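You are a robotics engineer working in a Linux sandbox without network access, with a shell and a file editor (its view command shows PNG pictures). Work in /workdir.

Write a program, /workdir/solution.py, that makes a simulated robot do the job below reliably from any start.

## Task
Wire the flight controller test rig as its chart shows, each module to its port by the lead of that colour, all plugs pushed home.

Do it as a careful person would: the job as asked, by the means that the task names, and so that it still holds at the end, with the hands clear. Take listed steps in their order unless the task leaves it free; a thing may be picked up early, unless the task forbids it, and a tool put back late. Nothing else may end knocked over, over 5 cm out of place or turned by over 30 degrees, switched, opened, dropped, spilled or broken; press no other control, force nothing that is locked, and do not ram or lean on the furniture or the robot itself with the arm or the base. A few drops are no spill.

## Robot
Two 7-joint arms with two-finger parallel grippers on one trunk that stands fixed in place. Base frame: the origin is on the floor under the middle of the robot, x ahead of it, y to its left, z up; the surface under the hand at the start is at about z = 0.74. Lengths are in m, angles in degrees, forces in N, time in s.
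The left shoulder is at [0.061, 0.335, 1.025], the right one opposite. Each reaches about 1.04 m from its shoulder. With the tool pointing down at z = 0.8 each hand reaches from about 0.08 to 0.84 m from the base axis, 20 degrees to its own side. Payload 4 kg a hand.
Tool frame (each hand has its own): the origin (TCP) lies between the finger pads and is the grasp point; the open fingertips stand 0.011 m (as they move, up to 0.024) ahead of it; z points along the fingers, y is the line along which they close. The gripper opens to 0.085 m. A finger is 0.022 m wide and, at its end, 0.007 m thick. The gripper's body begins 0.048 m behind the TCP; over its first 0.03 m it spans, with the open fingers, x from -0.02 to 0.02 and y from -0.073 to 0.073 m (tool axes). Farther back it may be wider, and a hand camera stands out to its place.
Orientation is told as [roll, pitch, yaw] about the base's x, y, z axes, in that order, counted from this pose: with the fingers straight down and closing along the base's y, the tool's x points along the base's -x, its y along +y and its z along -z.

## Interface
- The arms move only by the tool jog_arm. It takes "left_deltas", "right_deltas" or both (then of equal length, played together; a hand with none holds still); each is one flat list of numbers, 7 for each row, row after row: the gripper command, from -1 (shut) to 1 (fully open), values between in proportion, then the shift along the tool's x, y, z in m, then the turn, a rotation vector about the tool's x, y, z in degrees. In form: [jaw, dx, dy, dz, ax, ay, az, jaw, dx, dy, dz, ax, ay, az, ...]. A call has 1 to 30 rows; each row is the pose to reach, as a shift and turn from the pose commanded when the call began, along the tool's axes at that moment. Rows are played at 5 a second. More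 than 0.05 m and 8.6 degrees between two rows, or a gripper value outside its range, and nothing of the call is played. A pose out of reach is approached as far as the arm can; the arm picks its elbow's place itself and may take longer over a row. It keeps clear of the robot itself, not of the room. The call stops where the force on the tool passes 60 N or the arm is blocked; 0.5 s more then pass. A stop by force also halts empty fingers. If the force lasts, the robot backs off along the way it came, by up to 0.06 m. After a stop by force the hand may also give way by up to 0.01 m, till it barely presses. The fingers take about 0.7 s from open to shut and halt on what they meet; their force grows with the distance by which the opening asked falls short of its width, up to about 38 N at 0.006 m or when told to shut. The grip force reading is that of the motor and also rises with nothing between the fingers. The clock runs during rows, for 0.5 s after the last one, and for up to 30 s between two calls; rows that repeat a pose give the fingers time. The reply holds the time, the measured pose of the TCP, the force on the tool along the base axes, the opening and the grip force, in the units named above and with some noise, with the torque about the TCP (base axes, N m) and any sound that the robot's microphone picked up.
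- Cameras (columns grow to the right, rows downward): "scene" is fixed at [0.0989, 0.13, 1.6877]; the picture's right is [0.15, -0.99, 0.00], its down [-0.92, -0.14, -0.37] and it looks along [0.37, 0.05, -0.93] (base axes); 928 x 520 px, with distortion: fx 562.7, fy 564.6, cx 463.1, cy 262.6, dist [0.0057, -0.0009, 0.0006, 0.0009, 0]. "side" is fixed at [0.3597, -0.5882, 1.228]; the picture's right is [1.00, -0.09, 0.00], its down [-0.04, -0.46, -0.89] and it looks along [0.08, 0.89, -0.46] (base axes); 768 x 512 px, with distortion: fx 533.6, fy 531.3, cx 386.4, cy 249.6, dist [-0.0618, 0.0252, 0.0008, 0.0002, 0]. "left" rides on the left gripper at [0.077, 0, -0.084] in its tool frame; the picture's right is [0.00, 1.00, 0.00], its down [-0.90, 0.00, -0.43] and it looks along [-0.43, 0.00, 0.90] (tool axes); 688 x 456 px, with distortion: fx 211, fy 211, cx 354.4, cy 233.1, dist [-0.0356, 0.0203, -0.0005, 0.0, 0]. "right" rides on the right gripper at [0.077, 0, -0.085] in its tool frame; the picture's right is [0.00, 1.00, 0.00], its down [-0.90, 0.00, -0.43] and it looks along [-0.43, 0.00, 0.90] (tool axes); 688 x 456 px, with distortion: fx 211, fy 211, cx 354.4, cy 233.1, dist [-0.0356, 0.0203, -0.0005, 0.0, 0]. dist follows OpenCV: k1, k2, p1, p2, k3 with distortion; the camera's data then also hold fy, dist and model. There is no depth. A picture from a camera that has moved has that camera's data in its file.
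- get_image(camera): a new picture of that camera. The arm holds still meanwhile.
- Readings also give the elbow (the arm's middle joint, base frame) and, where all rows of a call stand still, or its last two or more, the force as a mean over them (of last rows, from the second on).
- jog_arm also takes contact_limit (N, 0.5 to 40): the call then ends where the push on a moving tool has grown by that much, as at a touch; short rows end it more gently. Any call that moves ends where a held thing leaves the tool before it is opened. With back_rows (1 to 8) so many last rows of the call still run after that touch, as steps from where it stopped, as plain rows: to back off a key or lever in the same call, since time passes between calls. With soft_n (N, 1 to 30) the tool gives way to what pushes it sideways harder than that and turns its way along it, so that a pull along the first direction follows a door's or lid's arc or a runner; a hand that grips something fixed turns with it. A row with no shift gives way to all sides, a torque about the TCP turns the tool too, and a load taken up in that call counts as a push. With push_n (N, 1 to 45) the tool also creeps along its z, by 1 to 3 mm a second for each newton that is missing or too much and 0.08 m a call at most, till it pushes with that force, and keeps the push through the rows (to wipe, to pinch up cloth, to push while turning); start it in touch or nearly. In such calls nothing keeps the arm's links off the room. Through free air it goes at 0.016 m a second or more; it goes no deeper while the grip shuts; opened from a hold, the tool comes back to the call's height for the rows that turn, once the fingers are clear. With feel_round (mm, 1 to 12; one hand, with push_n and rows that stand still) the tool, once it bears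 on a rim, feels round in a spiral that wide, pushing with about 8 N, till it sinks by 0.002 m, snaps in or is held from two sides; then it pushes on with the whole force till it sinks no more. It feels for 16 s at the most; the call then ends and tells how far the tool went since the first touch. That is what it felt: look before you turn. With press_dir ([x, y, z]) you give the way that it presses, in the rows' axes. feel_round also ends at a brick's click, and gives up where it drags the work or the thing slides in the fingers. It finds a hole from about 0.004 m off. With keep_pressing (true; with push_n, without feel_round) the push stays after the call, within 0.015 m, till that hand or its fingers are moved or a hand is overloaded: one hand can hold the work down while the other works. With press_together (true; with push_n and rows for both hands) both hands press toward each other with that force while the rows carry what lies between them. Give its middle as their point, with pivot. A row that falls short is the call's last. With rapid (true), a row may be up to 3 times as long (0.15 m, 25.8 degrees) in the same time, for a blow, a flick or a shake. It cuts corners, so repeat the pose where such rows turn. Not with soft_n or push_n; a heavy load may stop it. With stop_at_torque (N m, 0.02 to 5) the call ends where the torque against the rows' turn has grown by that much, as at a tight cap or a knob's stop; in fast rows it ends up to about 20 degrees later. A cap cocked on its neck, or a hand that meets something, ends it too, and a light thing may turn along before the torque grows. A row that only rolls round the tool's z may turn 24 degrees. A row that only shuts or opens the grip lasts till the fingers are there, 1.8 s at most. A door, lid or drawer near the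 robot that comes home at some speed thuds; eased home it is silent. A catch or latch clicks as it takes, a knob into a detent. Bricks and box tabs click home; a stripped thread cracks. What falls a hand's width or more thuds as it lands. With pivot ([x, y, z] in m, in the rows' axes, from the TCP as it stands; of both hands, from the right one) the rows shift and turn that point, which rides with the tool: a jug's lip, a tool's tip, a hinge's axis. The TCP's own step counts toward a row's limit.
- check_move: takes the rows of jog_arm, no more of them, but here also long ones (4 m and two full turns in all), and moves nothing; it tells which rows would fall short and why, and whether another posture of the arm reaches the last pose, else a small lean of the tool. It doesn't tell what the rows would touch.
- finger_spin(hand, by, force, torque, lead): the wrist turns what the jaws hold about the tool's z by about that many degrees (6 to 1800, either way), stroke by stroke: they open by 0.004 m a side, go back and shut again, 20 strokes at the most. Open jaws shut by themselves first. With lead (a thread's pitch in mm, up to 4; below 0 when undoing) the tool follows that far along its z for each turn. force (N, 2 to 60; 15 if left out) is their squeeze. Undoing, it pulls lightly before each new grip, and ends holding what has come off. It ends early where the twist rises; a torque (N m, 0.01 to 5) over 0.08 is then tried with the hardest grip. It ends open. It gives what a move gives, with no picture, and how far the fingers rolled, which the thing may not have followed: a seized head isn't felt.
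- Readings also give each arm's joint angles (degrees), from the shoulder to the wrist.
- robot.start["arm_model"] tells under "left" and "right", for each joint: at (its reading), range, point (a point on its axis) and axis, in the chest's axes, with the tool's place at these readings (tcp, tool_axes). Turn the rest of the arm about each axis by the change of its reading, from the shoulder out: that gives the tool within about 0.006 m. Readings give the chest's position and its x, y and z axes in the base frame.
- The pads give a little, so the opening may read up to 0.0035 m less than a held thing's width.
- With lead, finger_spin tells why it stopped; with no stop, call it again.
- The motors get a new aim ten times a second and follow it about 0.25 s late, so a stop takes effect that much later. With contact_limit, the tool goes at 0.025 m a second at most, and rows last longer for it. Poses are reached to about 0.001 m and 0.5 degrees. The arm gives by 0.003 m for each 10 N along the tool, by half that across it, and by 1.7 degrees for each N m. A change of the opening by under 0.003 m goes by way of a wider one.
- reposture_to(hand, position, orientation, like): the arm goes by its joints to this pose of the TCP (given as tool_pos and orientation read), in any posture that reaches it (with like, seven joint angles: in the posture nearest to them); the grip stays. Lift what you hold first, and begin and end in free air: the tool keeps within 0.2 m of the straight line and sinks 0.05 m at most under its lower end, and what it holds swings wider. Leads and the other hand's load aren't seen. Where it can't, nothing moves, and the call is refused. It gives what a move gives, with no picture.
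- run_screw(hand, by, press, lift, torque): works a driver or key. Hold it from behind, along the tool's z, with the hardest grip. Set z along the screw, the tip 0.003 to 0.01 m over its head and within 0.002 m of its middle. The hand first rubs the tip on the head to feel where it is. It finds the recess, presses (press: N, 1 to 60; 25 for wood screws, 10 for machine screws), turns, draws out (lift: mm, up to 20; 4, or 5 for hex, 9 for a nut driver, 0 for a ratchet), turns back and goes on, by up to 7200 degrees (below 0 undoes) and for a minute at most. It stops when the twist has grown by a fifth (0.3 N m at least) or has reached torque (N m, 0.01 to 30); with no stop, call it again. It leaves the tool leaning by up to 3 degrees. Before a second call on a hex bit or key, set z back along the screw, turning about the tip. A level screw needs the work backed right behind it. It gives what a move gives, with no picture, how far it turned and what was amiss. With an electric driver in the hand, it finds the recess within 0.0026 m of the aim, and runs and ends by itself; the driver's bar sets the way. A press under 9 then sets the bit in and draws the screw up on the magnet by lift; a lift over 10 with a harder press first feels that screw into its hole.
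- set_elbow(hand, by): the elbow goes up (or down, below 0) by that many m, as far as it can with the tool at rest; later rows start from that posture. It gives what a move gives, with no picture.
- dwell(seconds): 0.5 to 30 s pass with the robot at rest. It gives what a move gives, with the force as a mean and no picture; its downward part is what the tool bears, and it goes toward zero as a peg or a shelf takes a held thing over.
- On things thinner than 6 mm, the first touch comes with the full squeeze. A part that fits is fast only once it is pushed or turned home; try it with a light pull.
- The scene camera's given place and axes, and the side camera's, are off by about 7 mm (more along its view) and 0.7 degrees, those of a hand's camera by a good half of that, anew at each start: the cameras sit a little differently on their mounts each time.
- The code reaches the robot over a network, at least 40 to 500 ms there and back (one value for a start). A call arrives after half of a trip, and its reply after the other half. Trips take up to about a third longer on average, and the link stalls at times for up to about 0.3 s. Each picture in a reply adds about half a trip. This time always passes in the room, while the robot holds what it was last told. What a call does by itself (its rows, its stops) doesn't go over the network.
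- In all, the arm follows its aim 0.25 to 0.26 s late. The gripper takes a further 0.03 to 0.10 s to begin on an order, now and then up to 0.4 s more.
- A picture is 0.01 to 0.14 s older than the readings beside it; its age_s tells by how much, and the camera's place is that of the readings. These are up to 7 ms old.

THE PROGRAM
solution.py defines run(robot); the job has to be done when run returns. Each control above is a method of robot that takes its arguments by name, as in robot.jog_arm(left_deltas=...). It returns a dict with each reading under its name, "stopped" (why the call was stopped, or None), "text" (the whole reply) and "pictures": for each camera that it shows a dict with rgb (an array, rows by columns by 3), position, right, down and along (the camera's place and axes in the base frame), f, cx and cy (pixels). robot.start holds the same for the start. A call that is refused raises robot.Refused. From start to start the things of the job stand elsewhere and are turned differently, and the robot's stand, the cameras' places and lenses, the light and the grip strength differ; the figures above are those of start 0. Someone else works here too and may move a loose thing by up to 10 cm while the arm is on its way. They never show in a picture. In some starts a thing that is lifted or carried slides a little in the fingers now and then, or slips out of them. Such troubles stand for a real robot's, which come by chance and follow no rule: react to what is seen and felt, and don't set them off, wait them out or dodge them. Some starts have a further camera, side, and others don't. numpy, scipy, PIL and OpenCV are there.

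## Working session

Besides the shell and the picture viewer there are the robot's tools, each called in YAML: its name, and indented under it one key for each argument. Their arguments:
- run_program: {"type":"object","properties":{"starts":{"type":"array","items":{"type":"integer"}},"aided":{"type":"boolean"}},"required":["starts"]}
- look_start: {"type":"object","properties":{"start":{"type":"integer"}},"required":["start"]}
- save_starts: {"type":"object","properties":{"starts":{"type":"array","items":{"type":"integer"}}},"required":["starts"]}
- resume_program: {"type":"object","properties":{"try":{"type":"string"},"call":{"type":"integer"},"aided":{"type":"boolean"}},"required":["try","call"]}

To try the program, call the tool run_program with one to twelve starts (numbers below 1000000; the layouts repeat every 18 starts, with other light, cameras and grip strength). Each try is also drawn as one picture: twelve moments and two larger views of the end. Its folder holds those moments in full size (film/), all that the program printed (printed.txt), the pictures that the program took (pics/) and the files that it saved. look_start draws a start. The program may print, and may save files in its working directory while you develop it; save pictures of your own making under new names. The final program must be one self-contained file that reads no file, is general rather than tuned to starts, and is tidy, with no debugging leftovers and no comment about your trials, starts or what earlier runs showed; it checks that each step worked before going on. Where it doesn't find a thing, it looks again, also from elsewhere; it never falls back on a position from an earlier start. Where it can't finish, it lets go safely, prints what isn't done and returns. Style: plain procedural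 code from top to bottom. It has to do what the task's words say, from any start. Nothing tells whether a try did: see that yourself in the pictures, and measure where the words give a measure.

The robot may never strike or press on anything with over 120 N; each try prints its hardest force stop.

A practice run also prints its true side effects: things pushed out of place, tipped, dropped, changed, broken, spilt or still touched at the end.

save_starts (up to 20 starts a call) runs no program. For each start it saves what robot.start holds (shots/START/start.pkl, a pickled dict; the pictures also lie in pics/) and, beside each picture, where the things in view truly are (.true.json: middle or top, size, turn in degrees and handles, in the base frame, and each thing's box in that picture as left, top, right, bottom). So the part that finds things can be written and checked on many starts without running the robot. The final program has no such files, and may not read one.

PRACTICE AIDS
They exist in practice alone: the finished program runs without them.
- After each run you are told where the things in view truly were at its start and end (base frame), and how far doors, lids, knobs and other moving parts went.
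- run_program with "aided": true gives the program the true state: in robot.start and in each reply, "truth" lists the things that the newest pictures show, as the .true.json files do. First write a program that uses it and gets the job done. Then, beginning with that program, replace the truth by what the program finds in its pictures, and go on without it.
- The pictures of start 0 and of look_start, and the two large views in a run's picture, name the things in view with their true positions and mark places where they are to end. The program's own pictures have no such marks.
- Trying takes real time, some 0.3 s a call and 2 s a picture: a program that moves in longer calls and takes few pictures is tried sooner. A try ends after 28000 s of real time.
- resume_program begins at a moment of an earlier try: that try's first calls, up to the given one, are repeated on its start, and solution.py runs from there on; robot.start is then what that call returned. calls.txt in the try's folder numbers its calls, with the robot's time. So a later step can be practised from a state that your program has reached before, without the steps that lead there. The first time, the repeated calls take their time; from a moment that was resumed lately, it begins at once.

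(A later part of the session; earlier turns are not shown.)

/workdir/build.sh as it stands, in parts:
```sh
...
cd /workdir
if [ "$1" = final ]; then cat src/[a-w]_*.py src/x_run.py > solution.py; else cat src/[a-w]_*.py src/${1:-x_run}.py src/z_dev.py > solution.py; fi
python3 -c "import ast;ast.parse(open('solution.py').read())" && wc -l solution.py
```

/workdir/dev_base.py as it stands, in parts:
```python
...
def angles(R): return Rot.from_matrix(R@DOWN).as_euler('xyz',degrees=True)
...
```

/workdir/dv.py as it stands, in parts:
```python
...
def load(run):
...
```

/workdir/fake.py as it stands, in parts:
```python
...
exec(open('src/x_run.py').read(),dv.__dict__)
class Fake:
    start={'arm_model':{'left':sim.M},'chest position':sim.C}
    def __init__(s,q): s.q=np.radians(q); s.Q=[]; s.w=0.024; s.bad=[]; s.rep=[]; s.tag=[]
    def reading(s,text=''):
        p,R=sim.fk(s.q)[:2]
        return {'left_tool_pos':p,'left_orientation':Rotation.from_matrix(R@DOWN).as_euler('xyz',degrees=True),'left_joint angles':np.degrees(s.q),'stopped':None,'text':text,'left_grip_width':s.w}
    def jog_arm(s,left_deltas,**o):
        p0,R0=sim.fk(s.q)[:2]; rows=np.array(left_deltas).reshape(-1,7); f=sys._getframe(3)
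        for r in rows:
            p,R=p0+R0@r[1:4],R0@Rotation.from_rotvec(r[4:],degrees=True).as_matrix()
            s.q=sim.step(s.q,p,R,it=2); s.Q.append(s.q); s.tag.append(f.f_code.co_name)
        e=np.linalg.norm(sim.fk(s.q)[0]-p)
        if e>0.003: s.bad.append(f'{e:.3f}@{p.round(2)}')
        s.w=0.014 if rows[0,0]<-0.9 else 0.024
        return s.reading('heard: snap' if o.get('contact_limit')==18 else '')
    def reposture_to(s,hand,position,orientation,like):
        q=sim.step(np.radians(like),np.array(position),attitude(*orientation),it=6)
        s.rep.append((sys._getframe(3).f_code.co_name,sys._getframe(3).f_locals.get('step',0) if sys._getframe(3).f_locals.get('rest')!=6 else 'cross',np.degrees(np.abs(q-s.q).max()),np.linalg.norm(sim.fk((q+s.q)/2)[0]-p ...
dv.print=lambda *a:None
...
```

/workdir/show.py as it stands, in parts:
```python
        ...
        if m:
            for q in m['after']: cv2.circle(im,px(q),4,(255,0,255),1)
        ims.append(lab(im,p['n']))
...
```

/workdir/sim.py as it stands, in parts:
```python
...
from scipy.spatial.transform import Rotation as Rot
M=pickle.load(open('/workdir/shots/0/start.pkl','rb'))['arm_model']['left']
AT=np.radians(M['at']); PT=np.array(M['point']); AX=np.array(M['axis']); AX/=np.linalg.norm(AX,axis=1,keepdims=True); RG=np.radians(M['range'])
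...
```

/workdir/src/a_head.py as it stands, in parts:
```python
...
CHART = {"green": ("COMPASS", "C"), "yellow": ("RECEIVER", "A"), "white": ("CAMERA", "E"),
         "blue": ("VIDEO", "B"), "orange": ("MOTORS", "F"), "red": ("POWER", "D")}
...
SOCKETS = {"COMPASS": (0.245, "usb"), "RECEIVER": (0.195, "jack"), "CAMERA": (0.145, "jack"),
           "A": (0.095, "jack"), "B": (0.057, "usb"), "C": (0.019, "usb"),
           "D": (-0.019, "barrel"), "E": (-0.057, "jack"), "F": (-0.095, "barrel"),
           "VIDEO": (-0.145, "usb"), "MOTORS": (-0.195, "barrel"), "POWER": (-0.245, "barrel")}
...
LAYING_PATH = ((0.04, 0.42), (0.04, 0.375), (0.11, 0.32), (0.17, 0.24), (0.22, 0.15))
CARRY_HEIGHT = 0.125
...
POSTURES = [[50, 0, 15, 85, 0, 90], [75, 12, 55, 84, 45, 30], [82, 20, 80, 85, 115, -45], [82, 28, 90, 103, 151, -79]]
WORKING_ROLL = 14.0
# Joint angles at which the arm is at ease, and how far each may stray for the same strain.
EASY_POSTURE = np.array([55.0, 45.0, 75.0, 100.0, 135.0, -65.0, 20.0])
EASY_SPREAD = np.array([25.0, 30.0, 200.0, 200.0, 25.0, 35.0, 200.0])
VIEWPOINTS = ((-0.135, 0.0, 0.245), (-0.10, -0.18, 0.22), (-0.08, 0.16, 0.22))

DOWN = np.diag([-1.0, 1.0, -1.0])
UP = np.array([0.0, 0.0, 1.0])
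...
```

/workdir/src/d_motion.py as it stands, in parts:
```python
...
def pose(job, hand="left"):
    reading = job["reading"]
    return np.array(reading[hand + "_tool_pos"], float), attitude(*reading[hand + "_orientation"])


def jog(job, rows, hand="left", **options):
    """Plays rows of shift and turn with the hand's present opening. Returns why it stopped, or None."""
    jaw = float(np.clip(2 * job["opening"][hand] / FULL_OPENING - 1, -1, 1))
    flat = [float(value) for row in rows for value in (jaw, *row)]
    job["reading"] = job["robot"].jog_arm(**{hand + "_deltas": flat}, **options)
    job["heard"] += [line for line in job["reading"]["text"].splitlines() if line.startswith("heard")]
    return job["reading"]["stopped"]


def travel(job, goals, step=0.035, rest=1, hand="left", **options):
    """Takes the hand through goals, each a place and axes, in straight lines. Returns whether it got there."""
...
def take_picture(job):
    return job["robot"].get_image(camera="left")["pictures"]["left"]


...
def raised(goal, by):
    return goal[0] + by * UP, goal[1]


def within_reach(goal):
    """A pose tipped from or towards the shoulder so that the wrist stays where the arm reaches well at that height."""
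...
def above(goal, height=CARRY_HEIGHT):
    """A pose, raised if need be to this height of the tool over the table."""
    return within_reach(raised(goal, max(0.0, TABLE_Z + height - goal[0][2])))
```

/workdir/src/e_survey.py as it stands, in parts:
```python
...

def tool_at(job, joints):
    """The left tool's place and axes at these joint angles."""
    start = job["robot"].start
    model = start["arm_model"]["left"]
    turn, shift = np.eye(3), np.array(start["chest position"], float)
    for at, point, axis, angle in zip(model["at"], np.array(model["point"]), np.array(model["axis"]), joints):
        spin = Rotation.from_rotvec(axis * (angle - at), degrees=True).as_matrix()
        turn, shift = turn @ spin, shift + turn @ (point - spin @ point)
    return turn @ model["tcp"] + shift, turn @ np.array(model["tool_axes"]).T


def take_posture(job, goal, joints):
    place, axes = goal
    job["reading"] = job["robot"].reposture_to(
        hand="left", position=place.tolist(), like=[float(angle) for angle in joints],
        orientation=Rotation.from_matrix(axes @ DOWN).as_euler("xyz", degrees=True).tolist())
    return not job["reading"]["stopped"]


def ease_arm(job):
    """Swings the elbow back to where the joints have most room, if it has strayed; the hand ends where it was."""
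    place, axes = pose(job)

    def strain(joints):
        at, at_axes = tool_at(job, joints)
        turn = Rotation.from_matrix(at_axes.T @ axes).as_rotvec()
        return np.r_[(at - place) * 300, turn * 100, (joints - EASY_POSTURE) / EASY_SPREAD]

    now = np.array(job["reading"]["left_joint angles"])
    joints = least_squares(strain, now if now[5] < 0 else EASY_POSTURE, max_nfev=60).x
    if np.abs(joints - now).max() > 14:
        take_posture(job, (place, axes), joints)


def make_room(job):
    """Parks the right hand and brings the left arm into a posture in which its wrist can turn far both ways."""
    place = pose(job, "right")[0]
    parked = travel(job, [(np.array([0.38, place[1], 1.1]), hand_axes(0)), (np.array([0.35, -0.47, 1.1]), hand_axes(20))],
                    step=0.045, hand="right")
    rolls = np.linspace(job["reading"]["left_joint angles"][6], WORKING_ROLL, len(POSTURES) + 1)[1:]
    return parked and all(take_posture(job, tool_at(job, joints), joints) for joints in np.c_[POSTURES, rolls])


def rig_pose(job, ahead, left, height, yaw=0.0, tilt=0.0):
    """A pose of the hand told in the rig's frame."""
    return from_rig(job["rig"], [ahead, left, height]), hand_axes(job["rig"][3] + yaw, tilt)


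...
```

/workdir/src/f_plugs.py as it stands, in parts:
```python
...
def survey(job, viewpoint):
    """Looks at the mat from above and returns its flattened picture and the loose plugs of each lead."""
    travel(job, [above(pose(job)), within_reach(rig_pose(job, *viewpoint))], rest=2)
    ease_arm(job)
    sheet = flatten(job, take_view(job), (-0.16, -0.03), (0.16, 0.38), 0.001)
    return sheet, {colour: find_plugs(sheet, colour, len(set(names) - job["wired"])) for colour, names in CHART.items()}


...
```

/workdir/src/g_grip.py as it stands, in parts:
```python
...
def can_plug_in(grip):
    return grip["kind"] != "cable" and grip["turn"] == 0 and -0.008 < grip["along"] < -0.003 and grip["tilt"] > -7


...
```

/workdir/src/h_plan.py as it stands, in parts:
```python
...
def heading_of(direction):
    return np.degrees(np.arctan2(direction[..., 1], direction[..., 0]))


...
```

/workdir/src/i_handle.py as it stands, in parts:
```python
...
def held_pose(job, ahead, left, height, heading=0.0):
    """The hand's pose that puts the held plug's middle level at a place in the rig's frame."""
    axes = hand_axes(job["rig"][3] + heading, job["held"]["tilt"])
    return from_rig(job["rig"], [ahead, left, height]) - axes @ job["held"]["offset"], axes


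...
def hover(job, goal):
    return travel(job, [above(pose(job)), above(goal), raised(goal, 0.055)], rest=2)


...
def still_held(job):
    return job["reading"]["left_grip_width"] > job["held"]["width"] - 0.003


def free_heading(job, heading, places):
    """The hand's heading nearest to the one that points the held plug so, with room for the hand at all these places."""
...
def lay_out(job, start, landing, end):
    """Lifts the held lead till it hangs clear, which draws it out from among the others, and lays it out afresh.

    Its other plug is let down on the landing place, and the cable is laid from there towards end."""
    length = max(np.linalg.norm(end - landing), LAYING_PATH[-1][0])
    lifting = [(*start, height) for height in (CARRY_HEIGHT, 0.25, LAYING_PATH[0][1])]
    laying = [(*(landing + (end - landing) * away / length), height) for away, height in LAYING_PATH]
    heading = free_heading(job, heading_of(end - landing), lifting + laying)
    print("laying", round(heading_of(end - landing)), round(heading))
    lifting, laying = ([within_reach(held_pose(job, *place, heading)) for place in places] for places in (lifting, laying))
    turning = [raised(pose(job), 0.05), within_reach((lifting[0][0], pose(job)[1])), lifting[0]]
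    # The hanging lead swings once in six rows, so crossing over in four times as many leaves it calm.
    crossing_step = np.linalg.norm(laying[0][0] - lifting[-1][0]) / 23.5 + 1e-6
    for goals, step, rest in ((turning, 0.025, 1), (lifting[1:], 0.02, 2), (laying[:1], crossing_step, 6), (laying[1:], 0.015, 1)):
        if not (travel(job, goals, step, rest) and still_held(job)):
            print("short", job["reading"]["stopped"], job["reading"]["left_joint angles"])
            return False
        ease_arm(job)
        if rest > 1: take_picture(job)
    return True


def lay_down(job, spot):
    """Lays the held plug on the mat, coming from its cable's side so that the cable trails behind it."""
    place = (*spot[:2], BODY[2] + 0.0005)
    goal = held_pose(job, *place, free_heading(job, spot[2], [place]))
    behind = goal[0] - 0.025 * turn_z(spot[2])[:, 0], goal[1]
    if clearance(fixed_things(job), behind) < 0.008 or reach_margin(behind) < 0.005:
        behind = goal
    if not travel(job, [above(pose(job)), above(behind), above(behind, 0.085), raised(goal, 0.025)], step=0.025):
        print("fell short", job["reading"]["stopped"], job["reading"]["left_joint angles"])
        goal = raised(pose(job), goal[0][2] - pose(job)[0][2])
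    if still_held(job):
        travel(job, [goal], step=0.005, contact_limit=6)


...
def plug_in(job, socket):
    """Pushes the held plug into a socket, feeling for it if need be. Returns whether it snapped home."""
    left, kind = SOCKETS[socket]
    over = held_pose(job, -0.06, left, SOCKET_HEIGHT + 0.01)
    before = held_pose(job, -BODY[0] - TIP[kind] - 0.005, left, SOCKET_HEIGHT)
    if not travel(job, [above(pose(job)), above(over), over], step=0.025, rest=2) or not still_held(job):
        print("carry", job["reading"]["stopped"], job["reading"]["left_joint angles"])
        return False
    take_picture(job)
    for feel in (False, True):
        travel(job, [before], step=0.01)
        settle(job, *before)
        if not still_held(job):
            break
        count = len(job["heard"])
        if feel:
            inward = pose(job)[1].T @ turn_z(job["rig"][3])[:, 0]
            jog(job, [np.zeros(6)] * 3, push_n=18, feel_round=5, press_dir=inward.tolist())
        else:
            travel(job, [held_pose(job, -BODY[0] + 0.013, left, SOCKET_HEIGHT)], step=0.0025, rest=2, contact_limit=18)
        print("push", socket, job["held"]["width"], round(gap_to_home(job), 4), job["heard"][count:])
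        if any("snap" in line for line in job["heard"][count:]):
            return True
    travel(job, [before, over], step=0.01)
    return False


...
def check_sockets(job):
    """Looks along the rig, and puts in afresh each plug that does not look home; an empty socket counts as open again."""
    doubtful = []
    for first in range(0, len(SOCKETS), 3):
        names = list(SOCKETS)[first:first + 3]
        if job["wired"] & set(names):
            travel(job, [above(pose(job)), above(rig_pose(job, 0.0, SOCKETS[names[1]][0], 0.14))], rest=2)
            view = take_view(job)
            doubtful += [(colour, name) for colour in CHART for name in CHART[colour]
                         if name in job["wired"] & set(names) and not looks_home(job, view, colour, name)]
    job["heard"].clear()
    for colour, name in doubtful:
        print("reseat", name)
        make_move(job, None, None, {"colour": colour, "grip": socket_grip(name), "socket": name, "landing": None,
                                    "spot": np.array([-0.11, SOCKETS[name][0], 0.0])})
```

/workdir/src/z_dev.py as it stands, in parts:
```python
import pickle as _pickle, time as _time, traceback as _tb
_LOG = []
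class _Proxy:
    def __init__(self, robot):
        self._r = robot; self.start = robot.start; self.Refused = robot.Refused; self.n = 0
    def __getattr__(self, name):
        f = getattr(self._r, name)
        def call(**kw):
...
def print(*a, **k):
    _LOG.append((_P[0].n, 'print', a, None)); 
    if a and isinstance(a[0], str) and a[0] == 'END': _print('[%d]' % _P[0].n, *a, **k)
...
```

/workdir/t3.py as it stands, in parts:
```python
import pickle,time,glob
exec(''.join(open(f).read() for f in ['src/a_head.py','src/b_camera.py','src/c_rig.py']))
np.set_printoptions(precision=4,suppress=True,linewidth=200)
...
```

```bash
cd /workdir && python3 - <<'E'
s=open('src/i_handle.py').read()
a=s.index('    lifting = [(*start'); b=s.index('def lay_down(')
s=s[:a]+'''    lifting = [(*start, height) for height in (CARRY_HEIGHT, 0.25, LAYING_PATH[0][1])]
    laying = [(*(landing + (end - landing) * away / length), height) for away, height in LAYING_PATH]
    crossing = np.linspace(lifting[-1], laying[0], 2 + int(np.linalg.norm(start - laying[0][:2]) / 0.13))
    heading = free_heading(job, heading_of(end - landing), lifting + laying)
    print("laying", round(heading_of(end - landing)), round(heading))
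    lifting, crossing, laying = ([within_reach(held_pose(job, *place, heading)) for place in places]
                                 for places in (lifting, crossing, laying))
    # The hanging lead swings once in six rows, so crossing over in stages of twelve leaves it calm.
    crossing_step = np.linalg.norm(crossing[1][0] - crossing[0][0]) / 11.5 + 1e-6
    stages = [([raised(pose(job), 0.05), within_reach((lifting[0][0], pose(job)[1])), lifting[0]], 0.025), (lifting[1:], 0.02),
              *(([goal], crossing_step) for goal in crossing[1:]), (laying[1:], 0.015)]
    for goals, step in stages:
        if not (travel(job, goals, step) and still_held(job)):
            print("short", job["reading"]["stopped"], job["reading"]["left_joint angles"])
            return False
        ease_arm(job)
        if goals[-1] is lifting[-1] or goals[-1] is crossing[-1]: take_picture(job)
    return True


'''+s[b:]
open('src/i_handle.py','w').write(s)
E
sed -i "s/sys._getframe(3).f_locals.get('step',0) if sys._getframe(3).f_locals.get('rest')!=6 else 'cross'/sys._getframe(3).f_locals.get('step',0) if sys._getframe(3).f_locals.get('step',0) in (0.025,0.02,0.015) else 'cross'/; s/s.tag.append(f.f_code.co_name)/s.tag.append(f.f_code.co_name[:3]+str(round(f.f_locals.get('step',0)*1000)))/" fake.py
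python3 t24.py | grep -v "\]  *$" | cut -c1-170
python3 - <<'E'
import pickle,numpy as np
L=pickle.load(open('/workdir/runs/012_start0/log.pkl','rb')); prev=None
for n,name,kw,e in L[:8]:
    if name!='print' and 'clock' in e:
        if prev: print(name,round(e['clock']-prev['clock'],2),np.abs(np.array(e['left_joint angles'])-prev['left_joint angles']).max(),e['text'][:150].replace('\n',' | '))
        prev=e
E
```

```text
layout 0.4975 0.255
  white CAMERA sw -77..-42 wall [0.32 0.08]  !j6=117@lay10 ['0.005@[0.4  0.36 1.18]', '0.006@[0.4  0.25 1.18]']
  white None sw -76..-20 wall [0.35 0.1 ]  !j6=117@lay9 ['0.006@[0.38 0.16 1.18]', '0.007@[0.37 0.05 1.18]']
  orange MOTORS sw -84..-32 wall [0.35 0.17]  !j6=117@lay9 ['0.004@[0.39 0.21 1.18]']
  orange F sw -73..-23 wall [0.39 0.17]  !j1=105@lay0 !j6=117@lay9 ['0.005@[0.4  0.12 1.18]', '0.009@[0.39 0.01 1.18]']
  red D sw -88..-19 wall [0.37 0.34]  !j4=145@lay0 !j6=117@lay10 ['0.009@[0.41 0.05 1.18]']
  yellow None sw -94..-18 wall [0.36 0.34]  !j1=109@lay15 !j6=117@lay10 ['0.006@[ 0.3  -0.01  1.18]']
  yellow RECEIVER sw -88..-17 wall [0.34 0.15]  !j6=117@lay9 
  blue VIDEO sw -84..7 wall [0.21 0.13]  !j2=8@lay0 !j5=175@lay10 ['0.026@[0.36 0.22 1.18]', '0.006@[0.36 0.25 0.98]']
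  blue B sw -92..-16 wall [0.36 0.28]  !j6=116@lay7 
layout 0.4975 0.155
  white CAMERA sw -75..-41 wall [0.32 0.08]  !j6=117@lay9 ['0.004@[0.42 0.25 1.18]', '0.006@[0.4  0.15 1.18]']
  white None sw -74..-20 wall [0.29 0.1 ]  !j6=117@lay9 ['0.006@[0.39 0.05 1.18]']
  orange MOTORS sw -78..-31 wall [0.29 0.19]  !j6=117@lay8 ['0.005@[0.39 0.11 1.18]']
  orange F sw -72..-10 wall [0.24 0.19]  !j6=117@lay11 
  green C sw -69..-38 wall [0.33 0.16]  !j6=116@lay7 
  green COMPASS sw -78..-32 wall [0.28 0.1 ]  !j6=117@lay5 
  red D sw -85..-17 wall [0.28 0.34]  !j6=117@lay7 ['0.008@[0.38 0.02 1.18]']
  red POWER sw -64..-6 wall [0.22 0.34]  !j5=175@lay6 
  yellow None sw -88..-6 wall [0.22 0.34]  !j5=175@<mo0 
  yellow RECEIVER sw -84..-24 wall [0.3  0.15]  !j6=116@lay15 
  blue VIDEO sw -78..-26 wall [0.29 0.34]  !j6=116@lay15 
layout 0.6475 0.155
  white CAMERA sw -74..-32 wall [0.25 0.06]  !j6=116@lay9 
  white None sw -76..-29 wall [0.33 0.11]  !j6=117@lay9 ['0.007@[0.5  0.24 1.18]']
  orange F sw -76..-34 wall [0.34 0.18]  !j6=116@lay8 
layout 0.6475 0.255
  white None sw -74..-40 wall [0.34 0.11]  !j6=117@lay9 ['0.009@[0.51 0.25 1.18]']
  orange F sw -76..-35 wall [0.42 0.21]  !j6=117@lay9 
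('lay_out', 0.015) 14 [43.611  0.027]
('lay_out', 0.025) 31 [61.049  0.055]
('lay_out', 0.02) 17 [43.549  0.013]
('lay_out', 'cross') 22 [54.216  0.017]
reposture_to 3.0 44.2 clock: 8.7 | left_tool_pos: [0.3399, 0.1313, 1.1651] | left_orientation: [4.2, -2.2, -96.0] | left_ft_force: [-0.4, -0.4, -0.4] | left_moment: [0.03, -0.01, -
reposture_to 3.8 59.900000000000006 clock: 12.5 | left_tool_pos: [0.678, 0.1519, 1.3347] | left_orientation: [40.2, 66.4, -132.4] | left_ft_force: [-0.3, 0.9, -0.5] | left_moment: [-0.01, 0.0, -
reposture_to 4.5 73.7 clock: 17.0 | left_tool_pos: [0.6184, -0.0065, 1.2738] | left_orientation: [-61.5, -4.8, 49.4] | left_ft_force: [-0.8, 0.3, -0.3] | left_moment: [-0.02, -0.01
reposture_to 2.9 43.6 clock: 19.9 | left_tool_pos: [0.3971, 0.1988, 1.0181] | left_orientation: [-0.5, 0.1, 0.2] | left_ft_force: [0.1, -0.1, -1.0] | left_moment: [0.01, -0.01, -0.
jog_arm 1.0 1.1000000000000085 clock: 20.9 | left_tool_pos: [0.4009, 0.1989, 1.0197] | left_orientation: [0.1, 0.2, 0.3] | left_ft_force: [0.3, 0.3, -0.4] | left_moment: [0.04, -0.04, 0.03]
jog_arm 3.9 52.3 clock: 24.8 | left_tool_pos: [0.446, 0.1562, 0.8309] | left_orientation: [0.0, -20.0, 1.2] | left_ft_force: [0.2, 1.6, -0.5] | left_mean force: [0.55, -0.2, -
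```

```bash
cd /workdir && python3 - <<'E'
def sub(f,a,b):
    s=open(f).read(); assert s.count(a)==1,(f,a,s.count(a)); open(f,'w').write(s.replace(a,b))
sub('src/a_head.py','''# Joint angles at which the arm is at ease, and how far each may stray for the same strain.
EASY_POSTURE = np.array([55.0, 45.0, 75.0, 100.0, 135.0, -65.0, 20.0])
EASY_SPREAD = np.array([25.0, 30.0, 200.0, 200.0, 25.0, 35.0, 200.0])
''','')
s=open('src/e_survey.py').read()
a=s.index('def tool_at('); b=s.index('def take_posture(')
s=s[:a]+'''def arm_at(job, joints):
    """The left tool's place and axes at these joint angles, and a point on each joint's axis."""
    start = job["robot"].start
    model = start["arm_model"]["left"]
    turn, shift, points = np.eye(3), np.array(start["chest position"], float), []
    for at, point, axis, angle in zip(model["at"], np.array(model["point"]), np.array(model["axis"]), joints):
        points.append(turn @ point + shift)
        spin = Rotation.from_rotvec(axis * (angle - at), degrees=True).as_matrix()
        turn, shift = turn @ spin, shift + turn @ (point - spin @ point)
    return turn @ model["tcp"] + shift, turn @ np.array(model["tool_axes"]).T, points


'''+s[b:]
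s=s.replace("tool_at(job, joints), joints)","arm_at(job, joints)[:2], joints)")
a=s.index('def ease_arm('); b=s.index('def make_room(')
s=s[:a]+'''def ease_arm(job):
    """Swings the elbow back to its working side, where the joints have most room; the hand ends where it was."""
    place, axes = pose(job)

    def strain(joints):
        at, at_axes, points = arm_at(job, joints)
        elbow, wrist = points[3] - points[1], points[5] - points[1]
        right = np.cross(wrist, UP)
        swing = np.degrees(np.arctan2(elbow @ right, elbow @ np.cross(right, wrist) / np.linalg.norm(wrist)))
        wanted = np.interp(np.degrees(np.arctan2(wrist[1], wrist[0])), [-65, -25], [25, 42])
        return np.r_[(at - place) * 300, Rotation.from_matrix(at_axes.T @ axes).as_rotvec(degrees=True), swing - wanted]

    now = np.array(job["reading"]["left_joint angles"])
    if abs(strain(now)[-1]) > 10:
        seed = now if now[5] < 0 < now[1] else [*POSTURES[-1], WORKING_ROLL]
        take_posture(job, (place, axes), least_squares(strain, seed, max_nfev=40).x)


'''+s[b:]
open('src/e_survey.py','w').write(s)
E
python3 t24.py | cut -c1-170
```

```text
layout 0.4975 0.255
  white CAMERA sw -60..-7 wall [0.26 0.08]  !j2=6@<mo0 !j5=174@<mo0 
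  white E sw -58..-28 wall [0.28 0.08]  
  white None sw -58..-10 wall [0.29 0.1 ]  !j2=7@<mo0 
  orange MOTORS sw -57..-19 wall [0.31 0.17]  
  orange F sw -62..-9 wall [0.32 0.17]  !j2=7@<mo0 
  green C sw -61..-22 wall [0.35 0.16]  
  green COMPASS sw -55..-9 wall [0.26 0.1 ]  !j2=5@<mo0 !j5=175@<mo0 
  red D sw -62..-8 wall [0.31 0.34]  !j2=6@<mo0 !j5=173@<mo0 
  red POWER sw -53..-23 wall [0.43 0.34]  
  yellow None sw -65..-8 wall [0.31 0.34]  !j1=108@lay15 !j2=5@lay15 !j5=175@lay15 
  yellow RECEIVER sw -63..-11 wall [0.3  0.15]  !j2=6@<mo0 !j5=175@<mo0 
  blue VIDEO sw -54..-19 wall [0.34 0.34]  !j1=104@lay10 
  blue B sw -66..-12 wall [0.34 0.28]  !j2=6@<mo0 !j5=175@<mo0 
layout 0.4975 0.155
  white CAMERA sw -59..-20 wall [0.25 0.08]  
  white E sw -59..-20 wall [0.25 0.08]  
  white None sw -61..-11 wall [0.25 0.1 ]  
  orange MOTORS sw -55..-23 wall [0.29 0.19]  
  orange F sw -60..-10 wall [0.24 0.19]  !j6=115@lay11 
  green C sw -62..-24 wall [0.26 0.16]  
  green COMPASS sw -60..-12 wall [0.22 0.1 ]  
  red D sw -66..-13 wall [0.26 0.34]  !j1=102@lay20 
  red POWER sw -52..-17 wall [0.26 0.34]  
  yellow None sw -70..-12 wall [0.25 0.34]  !j1=101@lay0 
  yellow RECEIVER sw -66..-13 wall [0.23 0.15]  
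  blue VIDEO sw -60..-14 wall [0.24 0.34]  
  blue B sw -69..-20 wall [0.3  0.28]  
layout 0.6475 0.155
  white CAMERA sw -63..-19 wall [0.25 0.06]  
  white E sw -53..-33 wall [0.27 0.07]  
  white None sw -69..-16 wall [0.3  0.11]  
  orange MOTORS sw -57..-32 wall [0.29 0.16]  
  orange F sw -63..-20 wall [0.31 0.18]  
  green C sw -51..-35 wall [0.26 0.14]  
  green COMPASS sw -68..-21 wall [0.22 0.1 ]  
  red D sw -69..-17 wall [0.3  0.34]  
  red POWER sw -54..-30 wall [0.35 0.34]  
  yellow None sw -73..-12 wall [0.29 0.34]  
  yellow RECEIVER sw -69..-19 wall [0.24 0.15]  
  blue VIDEO sw -60..-29 wall [0.3  0.34]  
  blue B sw -71..-17 wall [0.3  0.28]  
layout 0.6475 0.255
  white CAMERA sw -60..-18 wall [0.29 0.08]  
  white E sw -54..-32 wall [0.3  0.08]  
  white None sw -66..-16 wall [0.34 0.11]  
  orange MOTORS sw -57..-31 wall [0.36 0.16]  
  orange F sw -59..-21 wall [0.38 0.21]  
  green C sw -48..-31 wall [0.31 0.14]  
  green COMPASS sw -64..-24 wall [0.27 0.1 ]  
  red D sw -68..-19 wall [0.37 0.34]  
  red POWER sw -58..-25 wall [0.42 0.34]  
  yellow None sw -70..-15 wall [0.36 0.34]  
  yellow RECEIVER sw -68..-15 wall [0.26 0.15]  
  blue VIDEO sw -53..-31 wall [0.39 0.34]  
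  blue B sw -70..-20 wall [0.37 0.28]  
('lay_out', 'cross') 37 [38.971  0.009]
('lay_out', 0.025) 43 [42.975  0.026]
('lay_out', 0.015) 23 [25.907  0.01 ]
('lay_out', 0.02) 1 [19.107  0.003]
```

```bash
cd /workdir && python3 - <<'E'
def sub(f,a,b):
    s=open(f).read(); assert s.count(a)==1,(f,a,s.count(a)); open(f,'w').write(s.replace(a,b))
s=open('src/e_survey.py').read()
a=s.index('def take_posture('); b=s.index('def ease_arm(')
s=s[:a]+'''def take_posture(job, goal, joints):
    """Takes the left arm by its joints to a pose, in the posture nearest to these angles. Returns whether it got there."""
    try:
        note(job, job["robot"].reposture_to(
            hand="left", position=goal[0].tolist(), like=[float(angle) for angle in joints],
            orientation=Rotation.from_matrix(goal[1] @ DOWN).as_euler("xyz", degrees=True).tolist()))
    except job["robot"].Refused:
        return False
    return not job["reading"]["stopped"]


'''+s[b:]
s=s.replace('''def make_room(job):''','''def move_over(job, goal):
    """Takes the hand up and across to over a pose, and eases the arm there. Returns whether it got there."""
    arrived = travel(job, [above(pose(job)), above(goal)], step=0.025)
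    if arrived:
        ease_arm(job)
    return arrived


def make_room(job):''')
open('src/e_survey.py','w').write(s)
sub('src/d_motion.py','''def jog(job''','''def note(job, reading):
    job["reading"] = reading
    job["heard"] += [line for line in reading["text"].splitlines() if line.startswith("heard")]


def jog(job''')
sub('src/d_motion.py','''    job["reading"] = job["robot"].jog_arm(**{hand + "_deltas": flat}, **options)
    job["heard"] += [line for line in job["reading"]["text"].splitlines() if line.startswith("heard")]
''','''    note(job, job["robot"].jog_arm(**{hand + "_deltas": flat}, **options))
''')
sub('src/i_handle.py','''    return travel(job, [above(pose(job)), above(goal), raised(goal, 0.055)], rest=2)''','''    return move_over(job, goal) and travel(job, [raised(goal, 0.055)], rest=2)''')
sub('src/i_handle.py','''    if not travel(job, [above(pose(job)), above(behind), above(behind, 0.085), raised(goal, 0.025)], step=0.025):''','''    if not (move_over(job, behind) and travel(job, [above(behind, 0.085), raised(goal, 0.025)], step=0.025)):''')
sub('src/i_handle.py','''    if not travel(job, [above(pose(job)), above(over), over], step=0.025, rest=2) or not still_held(job):''','''    if not (move_over(job, over) and travel(job, [over], step=0.025, rest=2) and still_held(job)):''')
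sub('src/f_plugs.py','''    travel(job, [above(pose(job)), within_reach(rig_pose(job, *viewpoint))], rest=2)
    ease_arm(job)
''','''    move_over(job, rig_pose(job, *viewpoint))
''')
sub('src/i_handle.py','''            travel(job, [above(pose(job)), above(rig_pose(job, 0.0, SOCKETS[names[1]][0], 0.14))], rest=2)
''','''            move_over(job, rig_pose(job, 0.0, SOCKETS[names[1]][0], 0.14))
''')
sub('src/z_dev.py','''self.n = 0
''','''self.n = 0
        if 'arm_model' not in self.start: self.start = dict(self.start, arm_model=_MODEL)
''')
import pickle
m=pickle.load(open('shots/0/start.pkl','rb'))['arm_model']['left']
sub('src/z_dev.py','_LOG = []\n','_LOG = []\n_MODEL = {"left": %r}\n'%m)
E
sed -i 's/^class Fake:/class Fake:\n    Refused=KeyError/' fake.py
cat > lg.py <<'E'
from dv import *
def f(p): return '(%d,%d,%d)'%(round(-p[0]*1000),round(p[1]*1000),round(p[2])) if len(p)>2 else '(%d,%d)'%(round(-p[0]*1000),round(p[1]*1000))
def lines(run):
    L=pickle.load(open(f'/workdir/runs/{run}/log.pkl','rb')); out=['']; m=None
    for n,name,a,e in L:
        if name!='print':
            if 'refused' in e: out[-1]+=f' REFUSED{n} '+e['refused'][:80]; continue
            h=[l for l in e.get('text','').splitlines() if l.startswith('heard') and l!='heard: snap']
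            if h: out[-1]+=f' !!{n}:{h[0][7:]}'
            if e.get('stopped') and 'changed' not in e['stopped'] and 'feel_round' not in a: out[-1]+=f" !!{n}:{e['stopped'][15:70]}"
            if any('out of reach' in k for k in e): out[-1]+=f" !!{n}:REACH{e['left_joint angles']}"
            continue
        k=a[0]
        if k=='state':
            if m and m['landing'] is not None and a[3][m['colour']]:
                p=min(a[3][m['colour']],key=lambda p:np.linalg.norm(p[:2]-m['landing'])); d=p[:2]-m['landing']
                out[-1]+=f' land{d[0]*-1000:+.0f},{d[1]*1000:+.0f},h{p[2]:.0f}'
            miss=[c[0]+str(sum(p[3]<0.3 for p in a[3][c])) for c in CHART if sum(p[3]<0.3 for p in a[3][c])!=len(set(CHART[c])-a[1])]
            out.append(f'{n} '+('MISS '+','.join(miss)+' ' if miss else '')); m=None
        elif k=='move':
            m=a[1]; out[-1]+=('none' if m is None else f"{m['colour'][0].upper()}{'' if m['grip']['kind']=='plug' else '-'+m['grip']['kind']}{f(m['grip']['target'][:3])}>{m['socket'] or f(m['spot'])}"+('' if m['landing'] is None else '/'+f(m['landing'])+f" c{m['cost']:.0f}"))
        elif k=='hover':
            g=a[2]; out[-1]+=(f" m{a[1][3]:.2f}" if a[1][3]>0.08 else '')+(' nogrip' if not g else '' if can_plug_in(g) and g['cost']<1.5 else f" g[{g['turn']},{g['along']*1000:.0f},{g['tilt']},{g['lean']},{g['cost']:.1f}]")
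        elif k=='width': out[-1]+=f" w{a[1]*1000:.1f}" if not 0.01365<a[1]<0.0146 else ''
        elif k=='push': out[-1]+=(f" gap{a[3]*1000:.1f}" if abs(a[3])>0.002 else '')+('' if a[4] else ' NOSNAP')
        elif k=='laying': out[-1]+=f' L{a[1]}'+(f'/{a[2]}' if abs(a[1]-a[2])>3 else '')
        elif k=='home': out[-1]+='' if 0<a[2]<0.03 else f' home:{a[1]}={a[2]}'
        elif k!='rig': out[-1]+=' '+' '.join(str(x) for x in a)[:130]
    return [l for l in out if l]
if __name__=='__main__':
  for r in sys.argv[1:]:
    print('##',r); print('\n'.join(lines(r)))
E
sed -i "s/            for q in m\['after'\]: cv2.circle(im,px(q),4,(255,0,255),1)/            cv2.circle(im,px(m['grip']['target']),7,(0,255,255),1)\n            for q in ([m['landing']] if m['landing'] is not None else [])+([] if m['socket'] else [m['spot']]): cv2.circle(im,px(q),4,(255,0,255),1)/" show.py
python3 t24.py | grep -v "\]  *$" | cut -c1-170; ./build.sh
```

```text
layout 0.4975 0.255
  yellow None sw -67..-8 wall [0.31 0.34]  !j1=108@lay15 !j2=5@lay15 !j5=175@lay15 
  blue VIDEO sw -53..-18 wall [0.35 0.34]  !j1=104@lay10 
layout 0.4975 0.155
  orange F sw -60..-22 wall [0.32 0.19]  !j6=115@lay11 
  red D sw -67..-25 wall [0.3  0.34]  !j1=102@lay20 
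  yellow None sw -57..-12 wall [0.25 0.34]  !j1=101@mov0 
layout 0.6475 0.155
layout 0.6475 0.255
('move_over', 'cross') 67 [33.628  0.017]
('lay_out', 0.025) 45 [30.191  0.014]
('lay_out', 'cross') 35 [38.971  0.009]
('lay_out', 0.015) 21 [25.907  0.01 ]
('lay_out', 0.02) 2 [18.84   0.003]
1051 solution.py
```

run_program:
  starts: [0,1,3,5,8,10,14,17]
  aided: true

```text
start 0: the program ran to its end; ended at 680 s after 368 calls; force stops 0; side effects: none; picture: runs/013_start0/film.png
truly, at the start (base frame, m): green lead middle [0.319, 0.224, 0.742]; green plug middle [0.423, 0.238, 0.746], turned -94.0 degrees; green plug middle [0.421, 0.196, 0.746], turned -94.0 degrees; yellow lead middle [0.318, 0.0, 0.743]; yellow plug middle [0.404, 0.055, 0.746], turned -73.0 degrees; yellow plug middle [0.429, 0.023, 0.747], turned -72.0 degrees; white lead middle [0.371, 0.393, 0.742]; white plug middle [0.459, 0.457, 0.746], turned -65.0 degrees; white plug middle [0.477, 0.419, 0.746], turned -65.0 degrees; blue lead middle [0.337, -0.135, 0.742]; blue plug middle [0.416, -0.066, 0.746], turned -60.0 degrees; blue plug middle [0.437, -0.102, 0.746], turned -60.0 degrees; orange lead middle [0.311, 0.323, 0.742]; orange plug middle [0.418, 0.326, 0.746], turned -100.0 degrees; orange plug middle [0.41, 0.284, 0.746], turned -100.0 degrees; red lead middle [0.405, 0.012, 0.742]
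truly, at the end (base frame, m): green lead middle [0.45, 0.284, 0.756]; green plug middle [0.533, 0.4, 0.776], turned -90.0 degrees; green plug middle [0.533, 0.174, 0.776], turned -91.0 degrees; yellow lead middle [0.454, 0.272, 0.77]; yellow plug middle [0.536, 0.35, 0.776], turned 90.0 degrees; yellow plug middle [0.536, 0.25, 0.776], turned -90.0 degrees; white lead middle [0.445, 0.197, 0.761]; white plug middle [0.536, 0.098, 0.776], turned 90.0 degrees; white plug middle [0.536, 0.3, 0.776], turned 90.0 degrees; blue lead middle [0.444, 0.115, 0.759]; blue plug middle [0.533, 0.212, 0.776], turned -90.0 degrees; blue plug middle [0.532, 0.011, 0.777], turned -92.0 degrees; orange lead middle [0.434, 0.009, 0.757]; orange plug middle [0.534, 0.06, 0.776], turned -90.0 degrees; orange plug middle [0.534, -0.04, 0.776], turned -90.0 degrees; red lead middle [0.451, 0.025, 0.756]
[368] END 12 0
real time 1340

start 1: the program ran to its end; ended at 1054 s after 496 calls; force stops 0; side effects: none; picture: runs/013_start1/film.png
truly, at the start (base frame, m): green lead middle [0.352, 0.254, 0.742]; green plug middle [0.457, 0.264, 0.746], turned -96.0 degrees; green plug middle [0.452, 0.222, 0.746], turned -96.0 degrees; yellow lead middle [0.346, 0.089, 0.742]; yellow plug middle [0.454, 0.096, 0.746], turned -97.0 degrees; yellow plug middle [0.449, 0.054, 0.746], turned -97.0 degrees; white lead middle [0.248, 0.321, 0.74]; white plug middle [0.355, 0.341, 0.746], turned -90.0 degrees; white plug middle [0.355, 0.299, 0.746], turned -90.0 degrees; blue lead middle [0.394, -0.039, 0.742]; blue plug middle [0.486, 0.012, 0.746], turned -72.0 degrees; blue plug middle [0.498, -0.028, 0.746], turned -72.0 degrees; orange lead middle [0.393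, 0.389, 0.742]; orange plug middle [0.489, 0.435, 0.746], turned -76.0 degrees; orange plug middle [0.499, 0.394, 0.746], turned -76.0 degrees; red lead middle [0.4, 0.151, 0.742]
truly, at the end (base frame, m): green lead middle [0.485, 0.341, 0.752]; green plug middle [0.533, 0.224, 0.776], turned -90.0 degrees; green plug middle [0.533, 0.45, 0.776], turned -90.0 degrees; yellow lead middle [0.461, 0.368, 0.771]; yellow plug middle [0.536, 0.3, 0.776], turned 122.0 degrees; yellow plug middle [0.536, 0.4, 0.776], turned 90.0 degrees; white lead middle [0.471, 0.248, 0.753]; white plug middle [0.536, 0.148, 0.776], turned -90.0 degrees; white plug middle [0.536, 0.35, 0.776], turned -90.0 degrees; blue lead middle [0.463, 0.169, 0.77]; blue plug middle [0.532, 0.06, 0.778], turned -90.0 degrees; blue plug middle [0.533, 0.262, 0.776], turned 90.0 degrees; orange lead middle [0.505, 0.046, 0.753]; orange plug middle [0.534, 0.01, 0.776], turned -90.0 degrees; orange plug middle [0.534, 0.11, 0.776], turned -90.0 degrees; red lead middle [0.481, 0.067, 0.755]
[496] END 12 4
real time 1802

start 3: the program ran to its end; ended at 1011 s after 546 calls; force stops 0; side effects: none; picture: runs/013_start3/film.png
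truly, at the start (base frame, m): green lead middle [0.361, 0.344, 0.743]; green plug middle [0.461, 0.314, 0.746], turned -116.0 degrees; green plug middle [0.441, 0.278, 0.746], turned -116.0 degrees; yellow lead middle [0.342, 0.092, 0.742]; yellow plug middle [0.436, 0.139, 0.746], turned -67.0 degrees; yellow plug middle [0.452, 0.101, 0.746], turned -67.0 degrees; white lead middle [0.271, 0.451, 0.742]; white plug middle [0.369, 0.498, 0.746], turned -76.0 degrees; white plug middle [0.38, 0.457, 0.746], turned -76.0 degrees; blue lead middle [0.258, 0.014, 0.741]; blue plug middle [0.35, 0.065, 0.746], turned -73.0 degrees; blue plug middle [0.362, 0.025, 0.746], turned -73.0 degrees; orange lead middle [0.332, 0.375, 0.743]; orange plug middle [0.435, 0.404, 0.746], turned -86.0 degrees; orange plug middle [0.437, 0.365, 0.747], turned -84.0 degrees; red lead middle [0.398, 0.169, 0.742]
truly, at the end (base frame, m): green lead middle [0.45, 0.385, 0.756]; green plug middle [0.532, 0.5, 0.776], turned -89.0 degrees; green plug middle [0.533, 0.275, 0.776], turned -90.0 degrees; yellow lead middle [0.504, 0.417, 0.773]; yellow plug middle [0.536, 0.35, 0.776], turned -90.0 degrees; yellow plug middle [0.536, 0.45, 0.776], turned 175.0 degrees; white lead middle [0.445, 0.298, 0.756]; white plug middle [0.536, 0.4, 0.776], turned -90.0 degrees; white plug middle [0.536, 0.198, 0.776], turned -90.0 degrees; blue lead middle [0.444, 0.213, 0.757]; blue plug middle [0.532, 0.312, 0.776], turned -89.0 degrees; blue plug middle [0.533, 0.11, 0.776], turned -90.0 degrees; orange lead middle [0.512, 0.086, 0.762]; orange plug middle [0.534, 0.06, 0.776], turned -161.0 degrees; orange plug middle [0.534, 0.16, 0.776], turned -90.0 degrees; red lead middle [0.451,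 0.128, 0.757]
[546] END 12 6
real time 1889

start 5: the program ran to its end; ended at 907 s after 473 calls; force stops 0; side effects: none; picture: runs/013_start5/film.png
truly, at the start (base frame, m): green lead middle [0.44, 0.318, 0.742]; green plug middle [0.545, 0.316, 0.746], turned -103.0 degrees; green plug middle [0.536, 0.275, 0.746], turned -103.0 degrees; yellow lead middle [0.43, 0.123, 0.743]; yellow plug middle [0.538, 0.117, 0.746], turned -104.0 degrees; yellow plug middle [0.529, 0.079, 0.746], turned -104.0 degrees; white lead middle [0.42, 0.495, 0.742]; white plug middle [0.508, 0.559, 0.746], turned -66.0 degrees; white plug middle [0.525, 0.52, 0.746], turned -66.0 degrees; blue lead middle [0.342, 0.027, 0.742]; blue plug middle [0.446, 0.042, 0.746], turned -94.0 degrees; blue plug middle [0.443, 0.0, 0.746], turned -94.0 degrees; orange lead middle [0.365, 0.341, 0.743]; orange plug middle [0.471, 0.346, 0.746], turned -98.0 degrees; orange plug middle [0.465, 0.304, 0.746], turned -99.0 degrees; red lead middle [0.436, 0.177, 0.743]
truly, at the end (base frame, m): green lead middle [0.499, 0.384, 0.756]; green plug middle [0.582, 0.499, 0.776], turned -86.0 degrees; green plug middle [0.582, 0.274, 0.775], turned -90.0 degrees; yellow lead middle [0.517, 0.42, 0.771]; yellow plug middle [0.586, 0.35, 0.776], turned 29.0 degrees; yellow plug middle [0.586, 0.45, 0.776], turned 90.0 degrees; white lead middle [0.531, 0.297, 0.774]; white plug middle [0.586, 0.4, 0.776], turned 90.0 degrees; white plug middle [0.586, 0.198, 0.776], turned 90.0 degrees; blue lead middle [0.494, 0.21, 0.759]; blue plug middle [0.583, 0.312, 0.777], turned -90.0 degrees; blue plug middle [0.583, 0.11, 0.776], turned -91.0 degrees; orange lead middle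 [0.483, 0.106, 0.758]; orange plug middle [0.584, 0.16, 0.775], turned -90.0 degrees; orange plug middle [0.584, 0.06, 0.777], turned -90.0 degrees; red lead middle [0.501, 0.125, 0.756]
[473] END 12 5
real time 1687

start 8: the program ran to its end; ended at 1243 s after 491 calls; force stops 0; side effects: none; picture: runs/013_start8/film.png
truly, at the start (base frame, m): green lead middle [0.425, 0.229, 0.743]; green plug middle [0.529, 0.239, 0.746], turned -97.0 degrees; green plug middle [0.525, 0.197, 0.746], turned -97.0 degrees; yellow lead middle [0.439, 0.051, 0.742]; yellow plug middle [0.544, 0.024, 0.746], turned -116.0 degrees; yellow plug middle [0.526, -0.014, 0.746], turned -116.0 degrees; white lead middle [0.438, 0.427, 0.742]; white plug middle [0.545, 0.447, 0.746], turned -90.0 degrees; white plug middle [0.544, 0.405, 0.746], turned -90.0 degrees; blue lead middle [0.483, -0.042, 0.742]; blue plug middle [0.586, -0.063, 0.746], turned -113.0 degrees; blue plug middle [0.57, -0.102, 0.746], turned -113.0 degrees; orange lead middle [0.457, 0.294, 0.742]; orange plug middle [0.56, 0.322, 0.746], turned -86.0 degrees; orange plug middle [0.562, 0.28, 0.746], turned -86.0 degrees; red lead middle [0.499, 0.202, 0.742]
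truly, at the end (base frame, m): green lead middle [0.588, 0.291, 0.758]; green plug middle [0.633, 0.174, 0.776], turned -90.0 degrees; green plug middle [0.633, 0.4, 0.776], turned -90.0 degrees; yellow lead middle [0.573, 0.315, 0.765]; yellow plug middle [0.636, 0.25, 0.776], turned 74.0 degrees; yellow plug middle [0.636, 0.35, 0.776], turned 90.0 degrees; white lead middle [0.544, 0.198, 0.757]; white plug middle [0.636, 0.3, 0.776], turned -90.0 degrees; white plug middle [0.636, 0.098, 0.776], turned -90.0 degrees; blue lead middle [0.59, 0.115, 0.777]; blue plug middle [0.633, 0.212, 0.776], turned 90.0 degrees; blue plug middle [0.633, 0.01, 0.776], turned 90.0 degrees; orange lead middle [0.534, 0.008, 0.758]; orange plug middle [0.634, 0.06, 0.776], turned -90.0 degrees; orange plug middle [0.634, -0.04, 0.776], turned -90.0 degrees; red lead middle [0.577, 0.028, 0.752]
[491] END 12 9
real time 2013

start 10: the program ran to its end; ended at 1174 s after 602 calls; force stops 0; side effects: none; picture: runs/013_start10/film.png
truly, at the start (base frame, m): green lead middle [0.33, 0.249, 0.744]; green plug middle [0.429, 0.238, 0.746], turned -113.0 degrees; green plug middle [0.425, 0.194, 0.746], turned -109.0 degrees; yellow lead middle [0.284, 0.031, 0.742]; yellow plug middle [0.387, 0.05, 0.746], turned -92.0 degrees; yellow plug middle [0.395, 0.01, 0.746], turned -93.0 degrees; white lead middle [0.315, 0.42, 0.742]; white plug middle [0.423, 0.431, 0.746], turned -95.0 degrees; white plug middle [0.42, 0.39, 0.746], turned -95.0 degrees; blue lead middle [0.31, -0.121, 0.742]; blue plug middle [0.384, -0.046, 0.746], turned -56.0 degrees; blue plug middle [0.407, -0.081, 0.746], turned -56.0 degrees; orange lead middle [0.264, 0.308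, 0.743]; orange plug middle [0.371, 0.324, 0.746], turned -92.0 degrees; orange plug middle [0.364, 0.28, 0.746], turned -91.0 degrees; red lead middle [0.25, 0.112, 0.742]
truly, at the end (base frame, m): green lead middle [0.4, 0.286, 0.756]; green plug middle [0.483, 0.4, 0.776], turned -89.0 degrees; green plug middle [0.483, 0.174, 0.776], turned -91.0 degrees; yellow lead middle [0.411, 0.308, 0.774]; yellow plug middle [0.486, 0.25, 0.776], turned 147.0 degrees; yellow plug middle [0.486, 0.35, 0.776], turned -117.0 degrees; white lead middle [0.459, 0.193, 0.767]; white plug middle [0.486, 0.098, 0.776], turned -90.0 degrees; white plug middle [0.486, 0.3, 0.776], turned -90.0 degrees; blue lead middle [0.425, 0.123, 0.767]; blue plug middle [0.482, 0.212, 0.773], turned 91.0 degrees; blue plug middle [0.483, 0.01, 0.776], turned 90.0 degrees; orange lead middle [0.457, 0.034, 0.754]; orange plug middle [0.484, -0.04, 0.776], turned -90.0 degrees; orange plug middle [0.484, 0.06, 0.776], turned -90.0 degrees; red lead middle [0.425, 0.014, 0.756]
[602] END 12 12
real time 2178

start 14: the program ran to its end; ended at 702 s after 353 calls; force stops 0; side effects: none; picture: runs/013_start14/film.png
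truly, at the start (base frame, m): green lead middle [0.336, 0.339, 0.743]; green plug middle [0.438, 0.309, 0.746], turned -119.0 degrees; green plug middle [0.416, 0.272, 0.746], turned -117.0 degrees; yellow lead middle [0.336, 0.128, 0.742]; yellow plug middle [0.444, 0.139, 0.746], turned -95.0 degrees; yellow plug middle [0.44, 0.097, 0.746], turned -95.0 degrees; white lead middle [0.287, 0.459, 0.742]; white plug middle [0.384, 0.507, 0.746], turned -75.0 degrees; white plug middle [0.395, 0.466, 0.746], turned -75.0 degrees; blue lead middle [0.261, -0.055, 0.742]; blue plug middle [0.327, 0.027, 0.746], turned -50.0 degrees; blue plug middle [0.353, -0.006, 0.746], turned -50.0 degrees; orange lead middle [0.297, 0.328, 0.744]; orange plug middle [0.373, 0.402, 0.747], turned -57.0 degrees; orange plug middle [0.397, 0.366, 0.747], turned -57.0 degrees; red lead middle [0.357, 0.215, 0.742]
truly, at the end (base frame, m): green lead middle [0.447, 0.357, 0.747]; green plug middle [0.421, 0.255, 0.753], turned -148.0 degrees; green plug middle [0.42, 0.346, 0.749], turned 173.0 degrees; yellow lead middle [0.26, 0.057, 0.757]; yellow plug middle [0.301, 0.171, 0.749], turned -97.0 degrees; yellow plug middle [0.303, -0.075, 0.747], turned 22.0 degrees; white lead middle [0.266, 0.37, 0.758]; white plug middle [0.306, 0.493, 0.747], turned -94.0 degrees; white plug middle [0.327, 0.244, 0.747], turned -124.0 degrees; blue lead middle [0.261, -0.055, 0.742]; blue plug middle [0.327, 0.027, 0.746], turned -50.0 degrees; blue plug middle [0.353, -0.006, 0.746], turned -50.0 degrees; orange lead middle [0.455, 0.125, 0.754]; orange plug middle [0.484, 0.06, 0.776], turned -90.0 degrees; orange plug middle [0.484, 0.16, 0.777], turned -90.0 degrees; red lead middle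 [0.427, 0.118, 0.753]
[353] END 4 44
real time 1316

start 17: the program ran to its end; ended at 2749 s after 1312 calls; force stops 0; side effects: none; picture: runs/013_start17/film.png
truly, at the start (base frame, m): green lead middle [0.261, 0.212, 0.744]; green plug middle [0.37, 0.216, 0.747], turned -99.0 degrees; green plug middle [0.353, 0.167, 0.747], turned -99.0 degrees; yellow lead middle [0.259, 0.056, 0.742]; yellow plug middle [0.365, 0.033, 0.746], turned -113.0 degrees; yellow plug middle [0.348, -0.005, 0.746], turned -113.0 degrees; white lead middle [0.343, 0.376, 0.742]; white plug middle [0.436, 0.433, 0.746], turned -70.0 degrees; white plug middle [0.45, 0.393, 0.746], turned -70.0 degrees; blue lead middle [0.322, -0.076, 0.742]; blue plug middle [0.425, -0.099, 0.746], turned -114.0 degrees; blue plug middle [0.408, -0.137, 0.746], turned -114.0 degrees; orange lead middle [0.297, 0.228, 0.743]; orange plug middle [0.375, 0.3, 0.746], turned -60.0 degrees; orange plug middle [0.397, 0.263, 0.746], turned -58.0 degrees; red lead middle [0.356, 0.074, 0.743]
truly, at the end (base frame, m): green lead middle [0.425, 0.315, 0.769]; green plug middle [0.416, 0.188, 0.749], turned -140.0 degrees; green plug middle [0.482, 0.4, 0.777], turned -90.0 degrees; yellow lead middle [0.33, -0.001, 0.743]; yellow plug middle [0.268, -0.137, 0.746], turned 147.0 degrees; yellow plug middle [0.279, 0.135, 0.748], turned -4.0 degrees; white lead middle [0.23, 0.151, 0.761]; white plug middle [0.262, 0.036, 0.748], turned -51.0 degrees; white plug middle [0.307, 0.205, 0.747], turned 154.0 degrees; blue lead middle [0.275, -0.141, 0.754]; blue plug middle [0.283, -0.048, 0.747], turned -151.0 degrees; blue plug middle [0.38, -0.212, 0.746], turned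 56.0 degrees; orange lead middle [0.386, 0.026, 0.764]; orange plug middle [0.484, 0.06, 0.776], turned -90.0 degrees; orange plug middle [0.484, -0.04, 0.777], turned 173.0 degrees; red lead middle [0.401, 0.027, 0.759]
[1312] END 5 22
real time 5203
```

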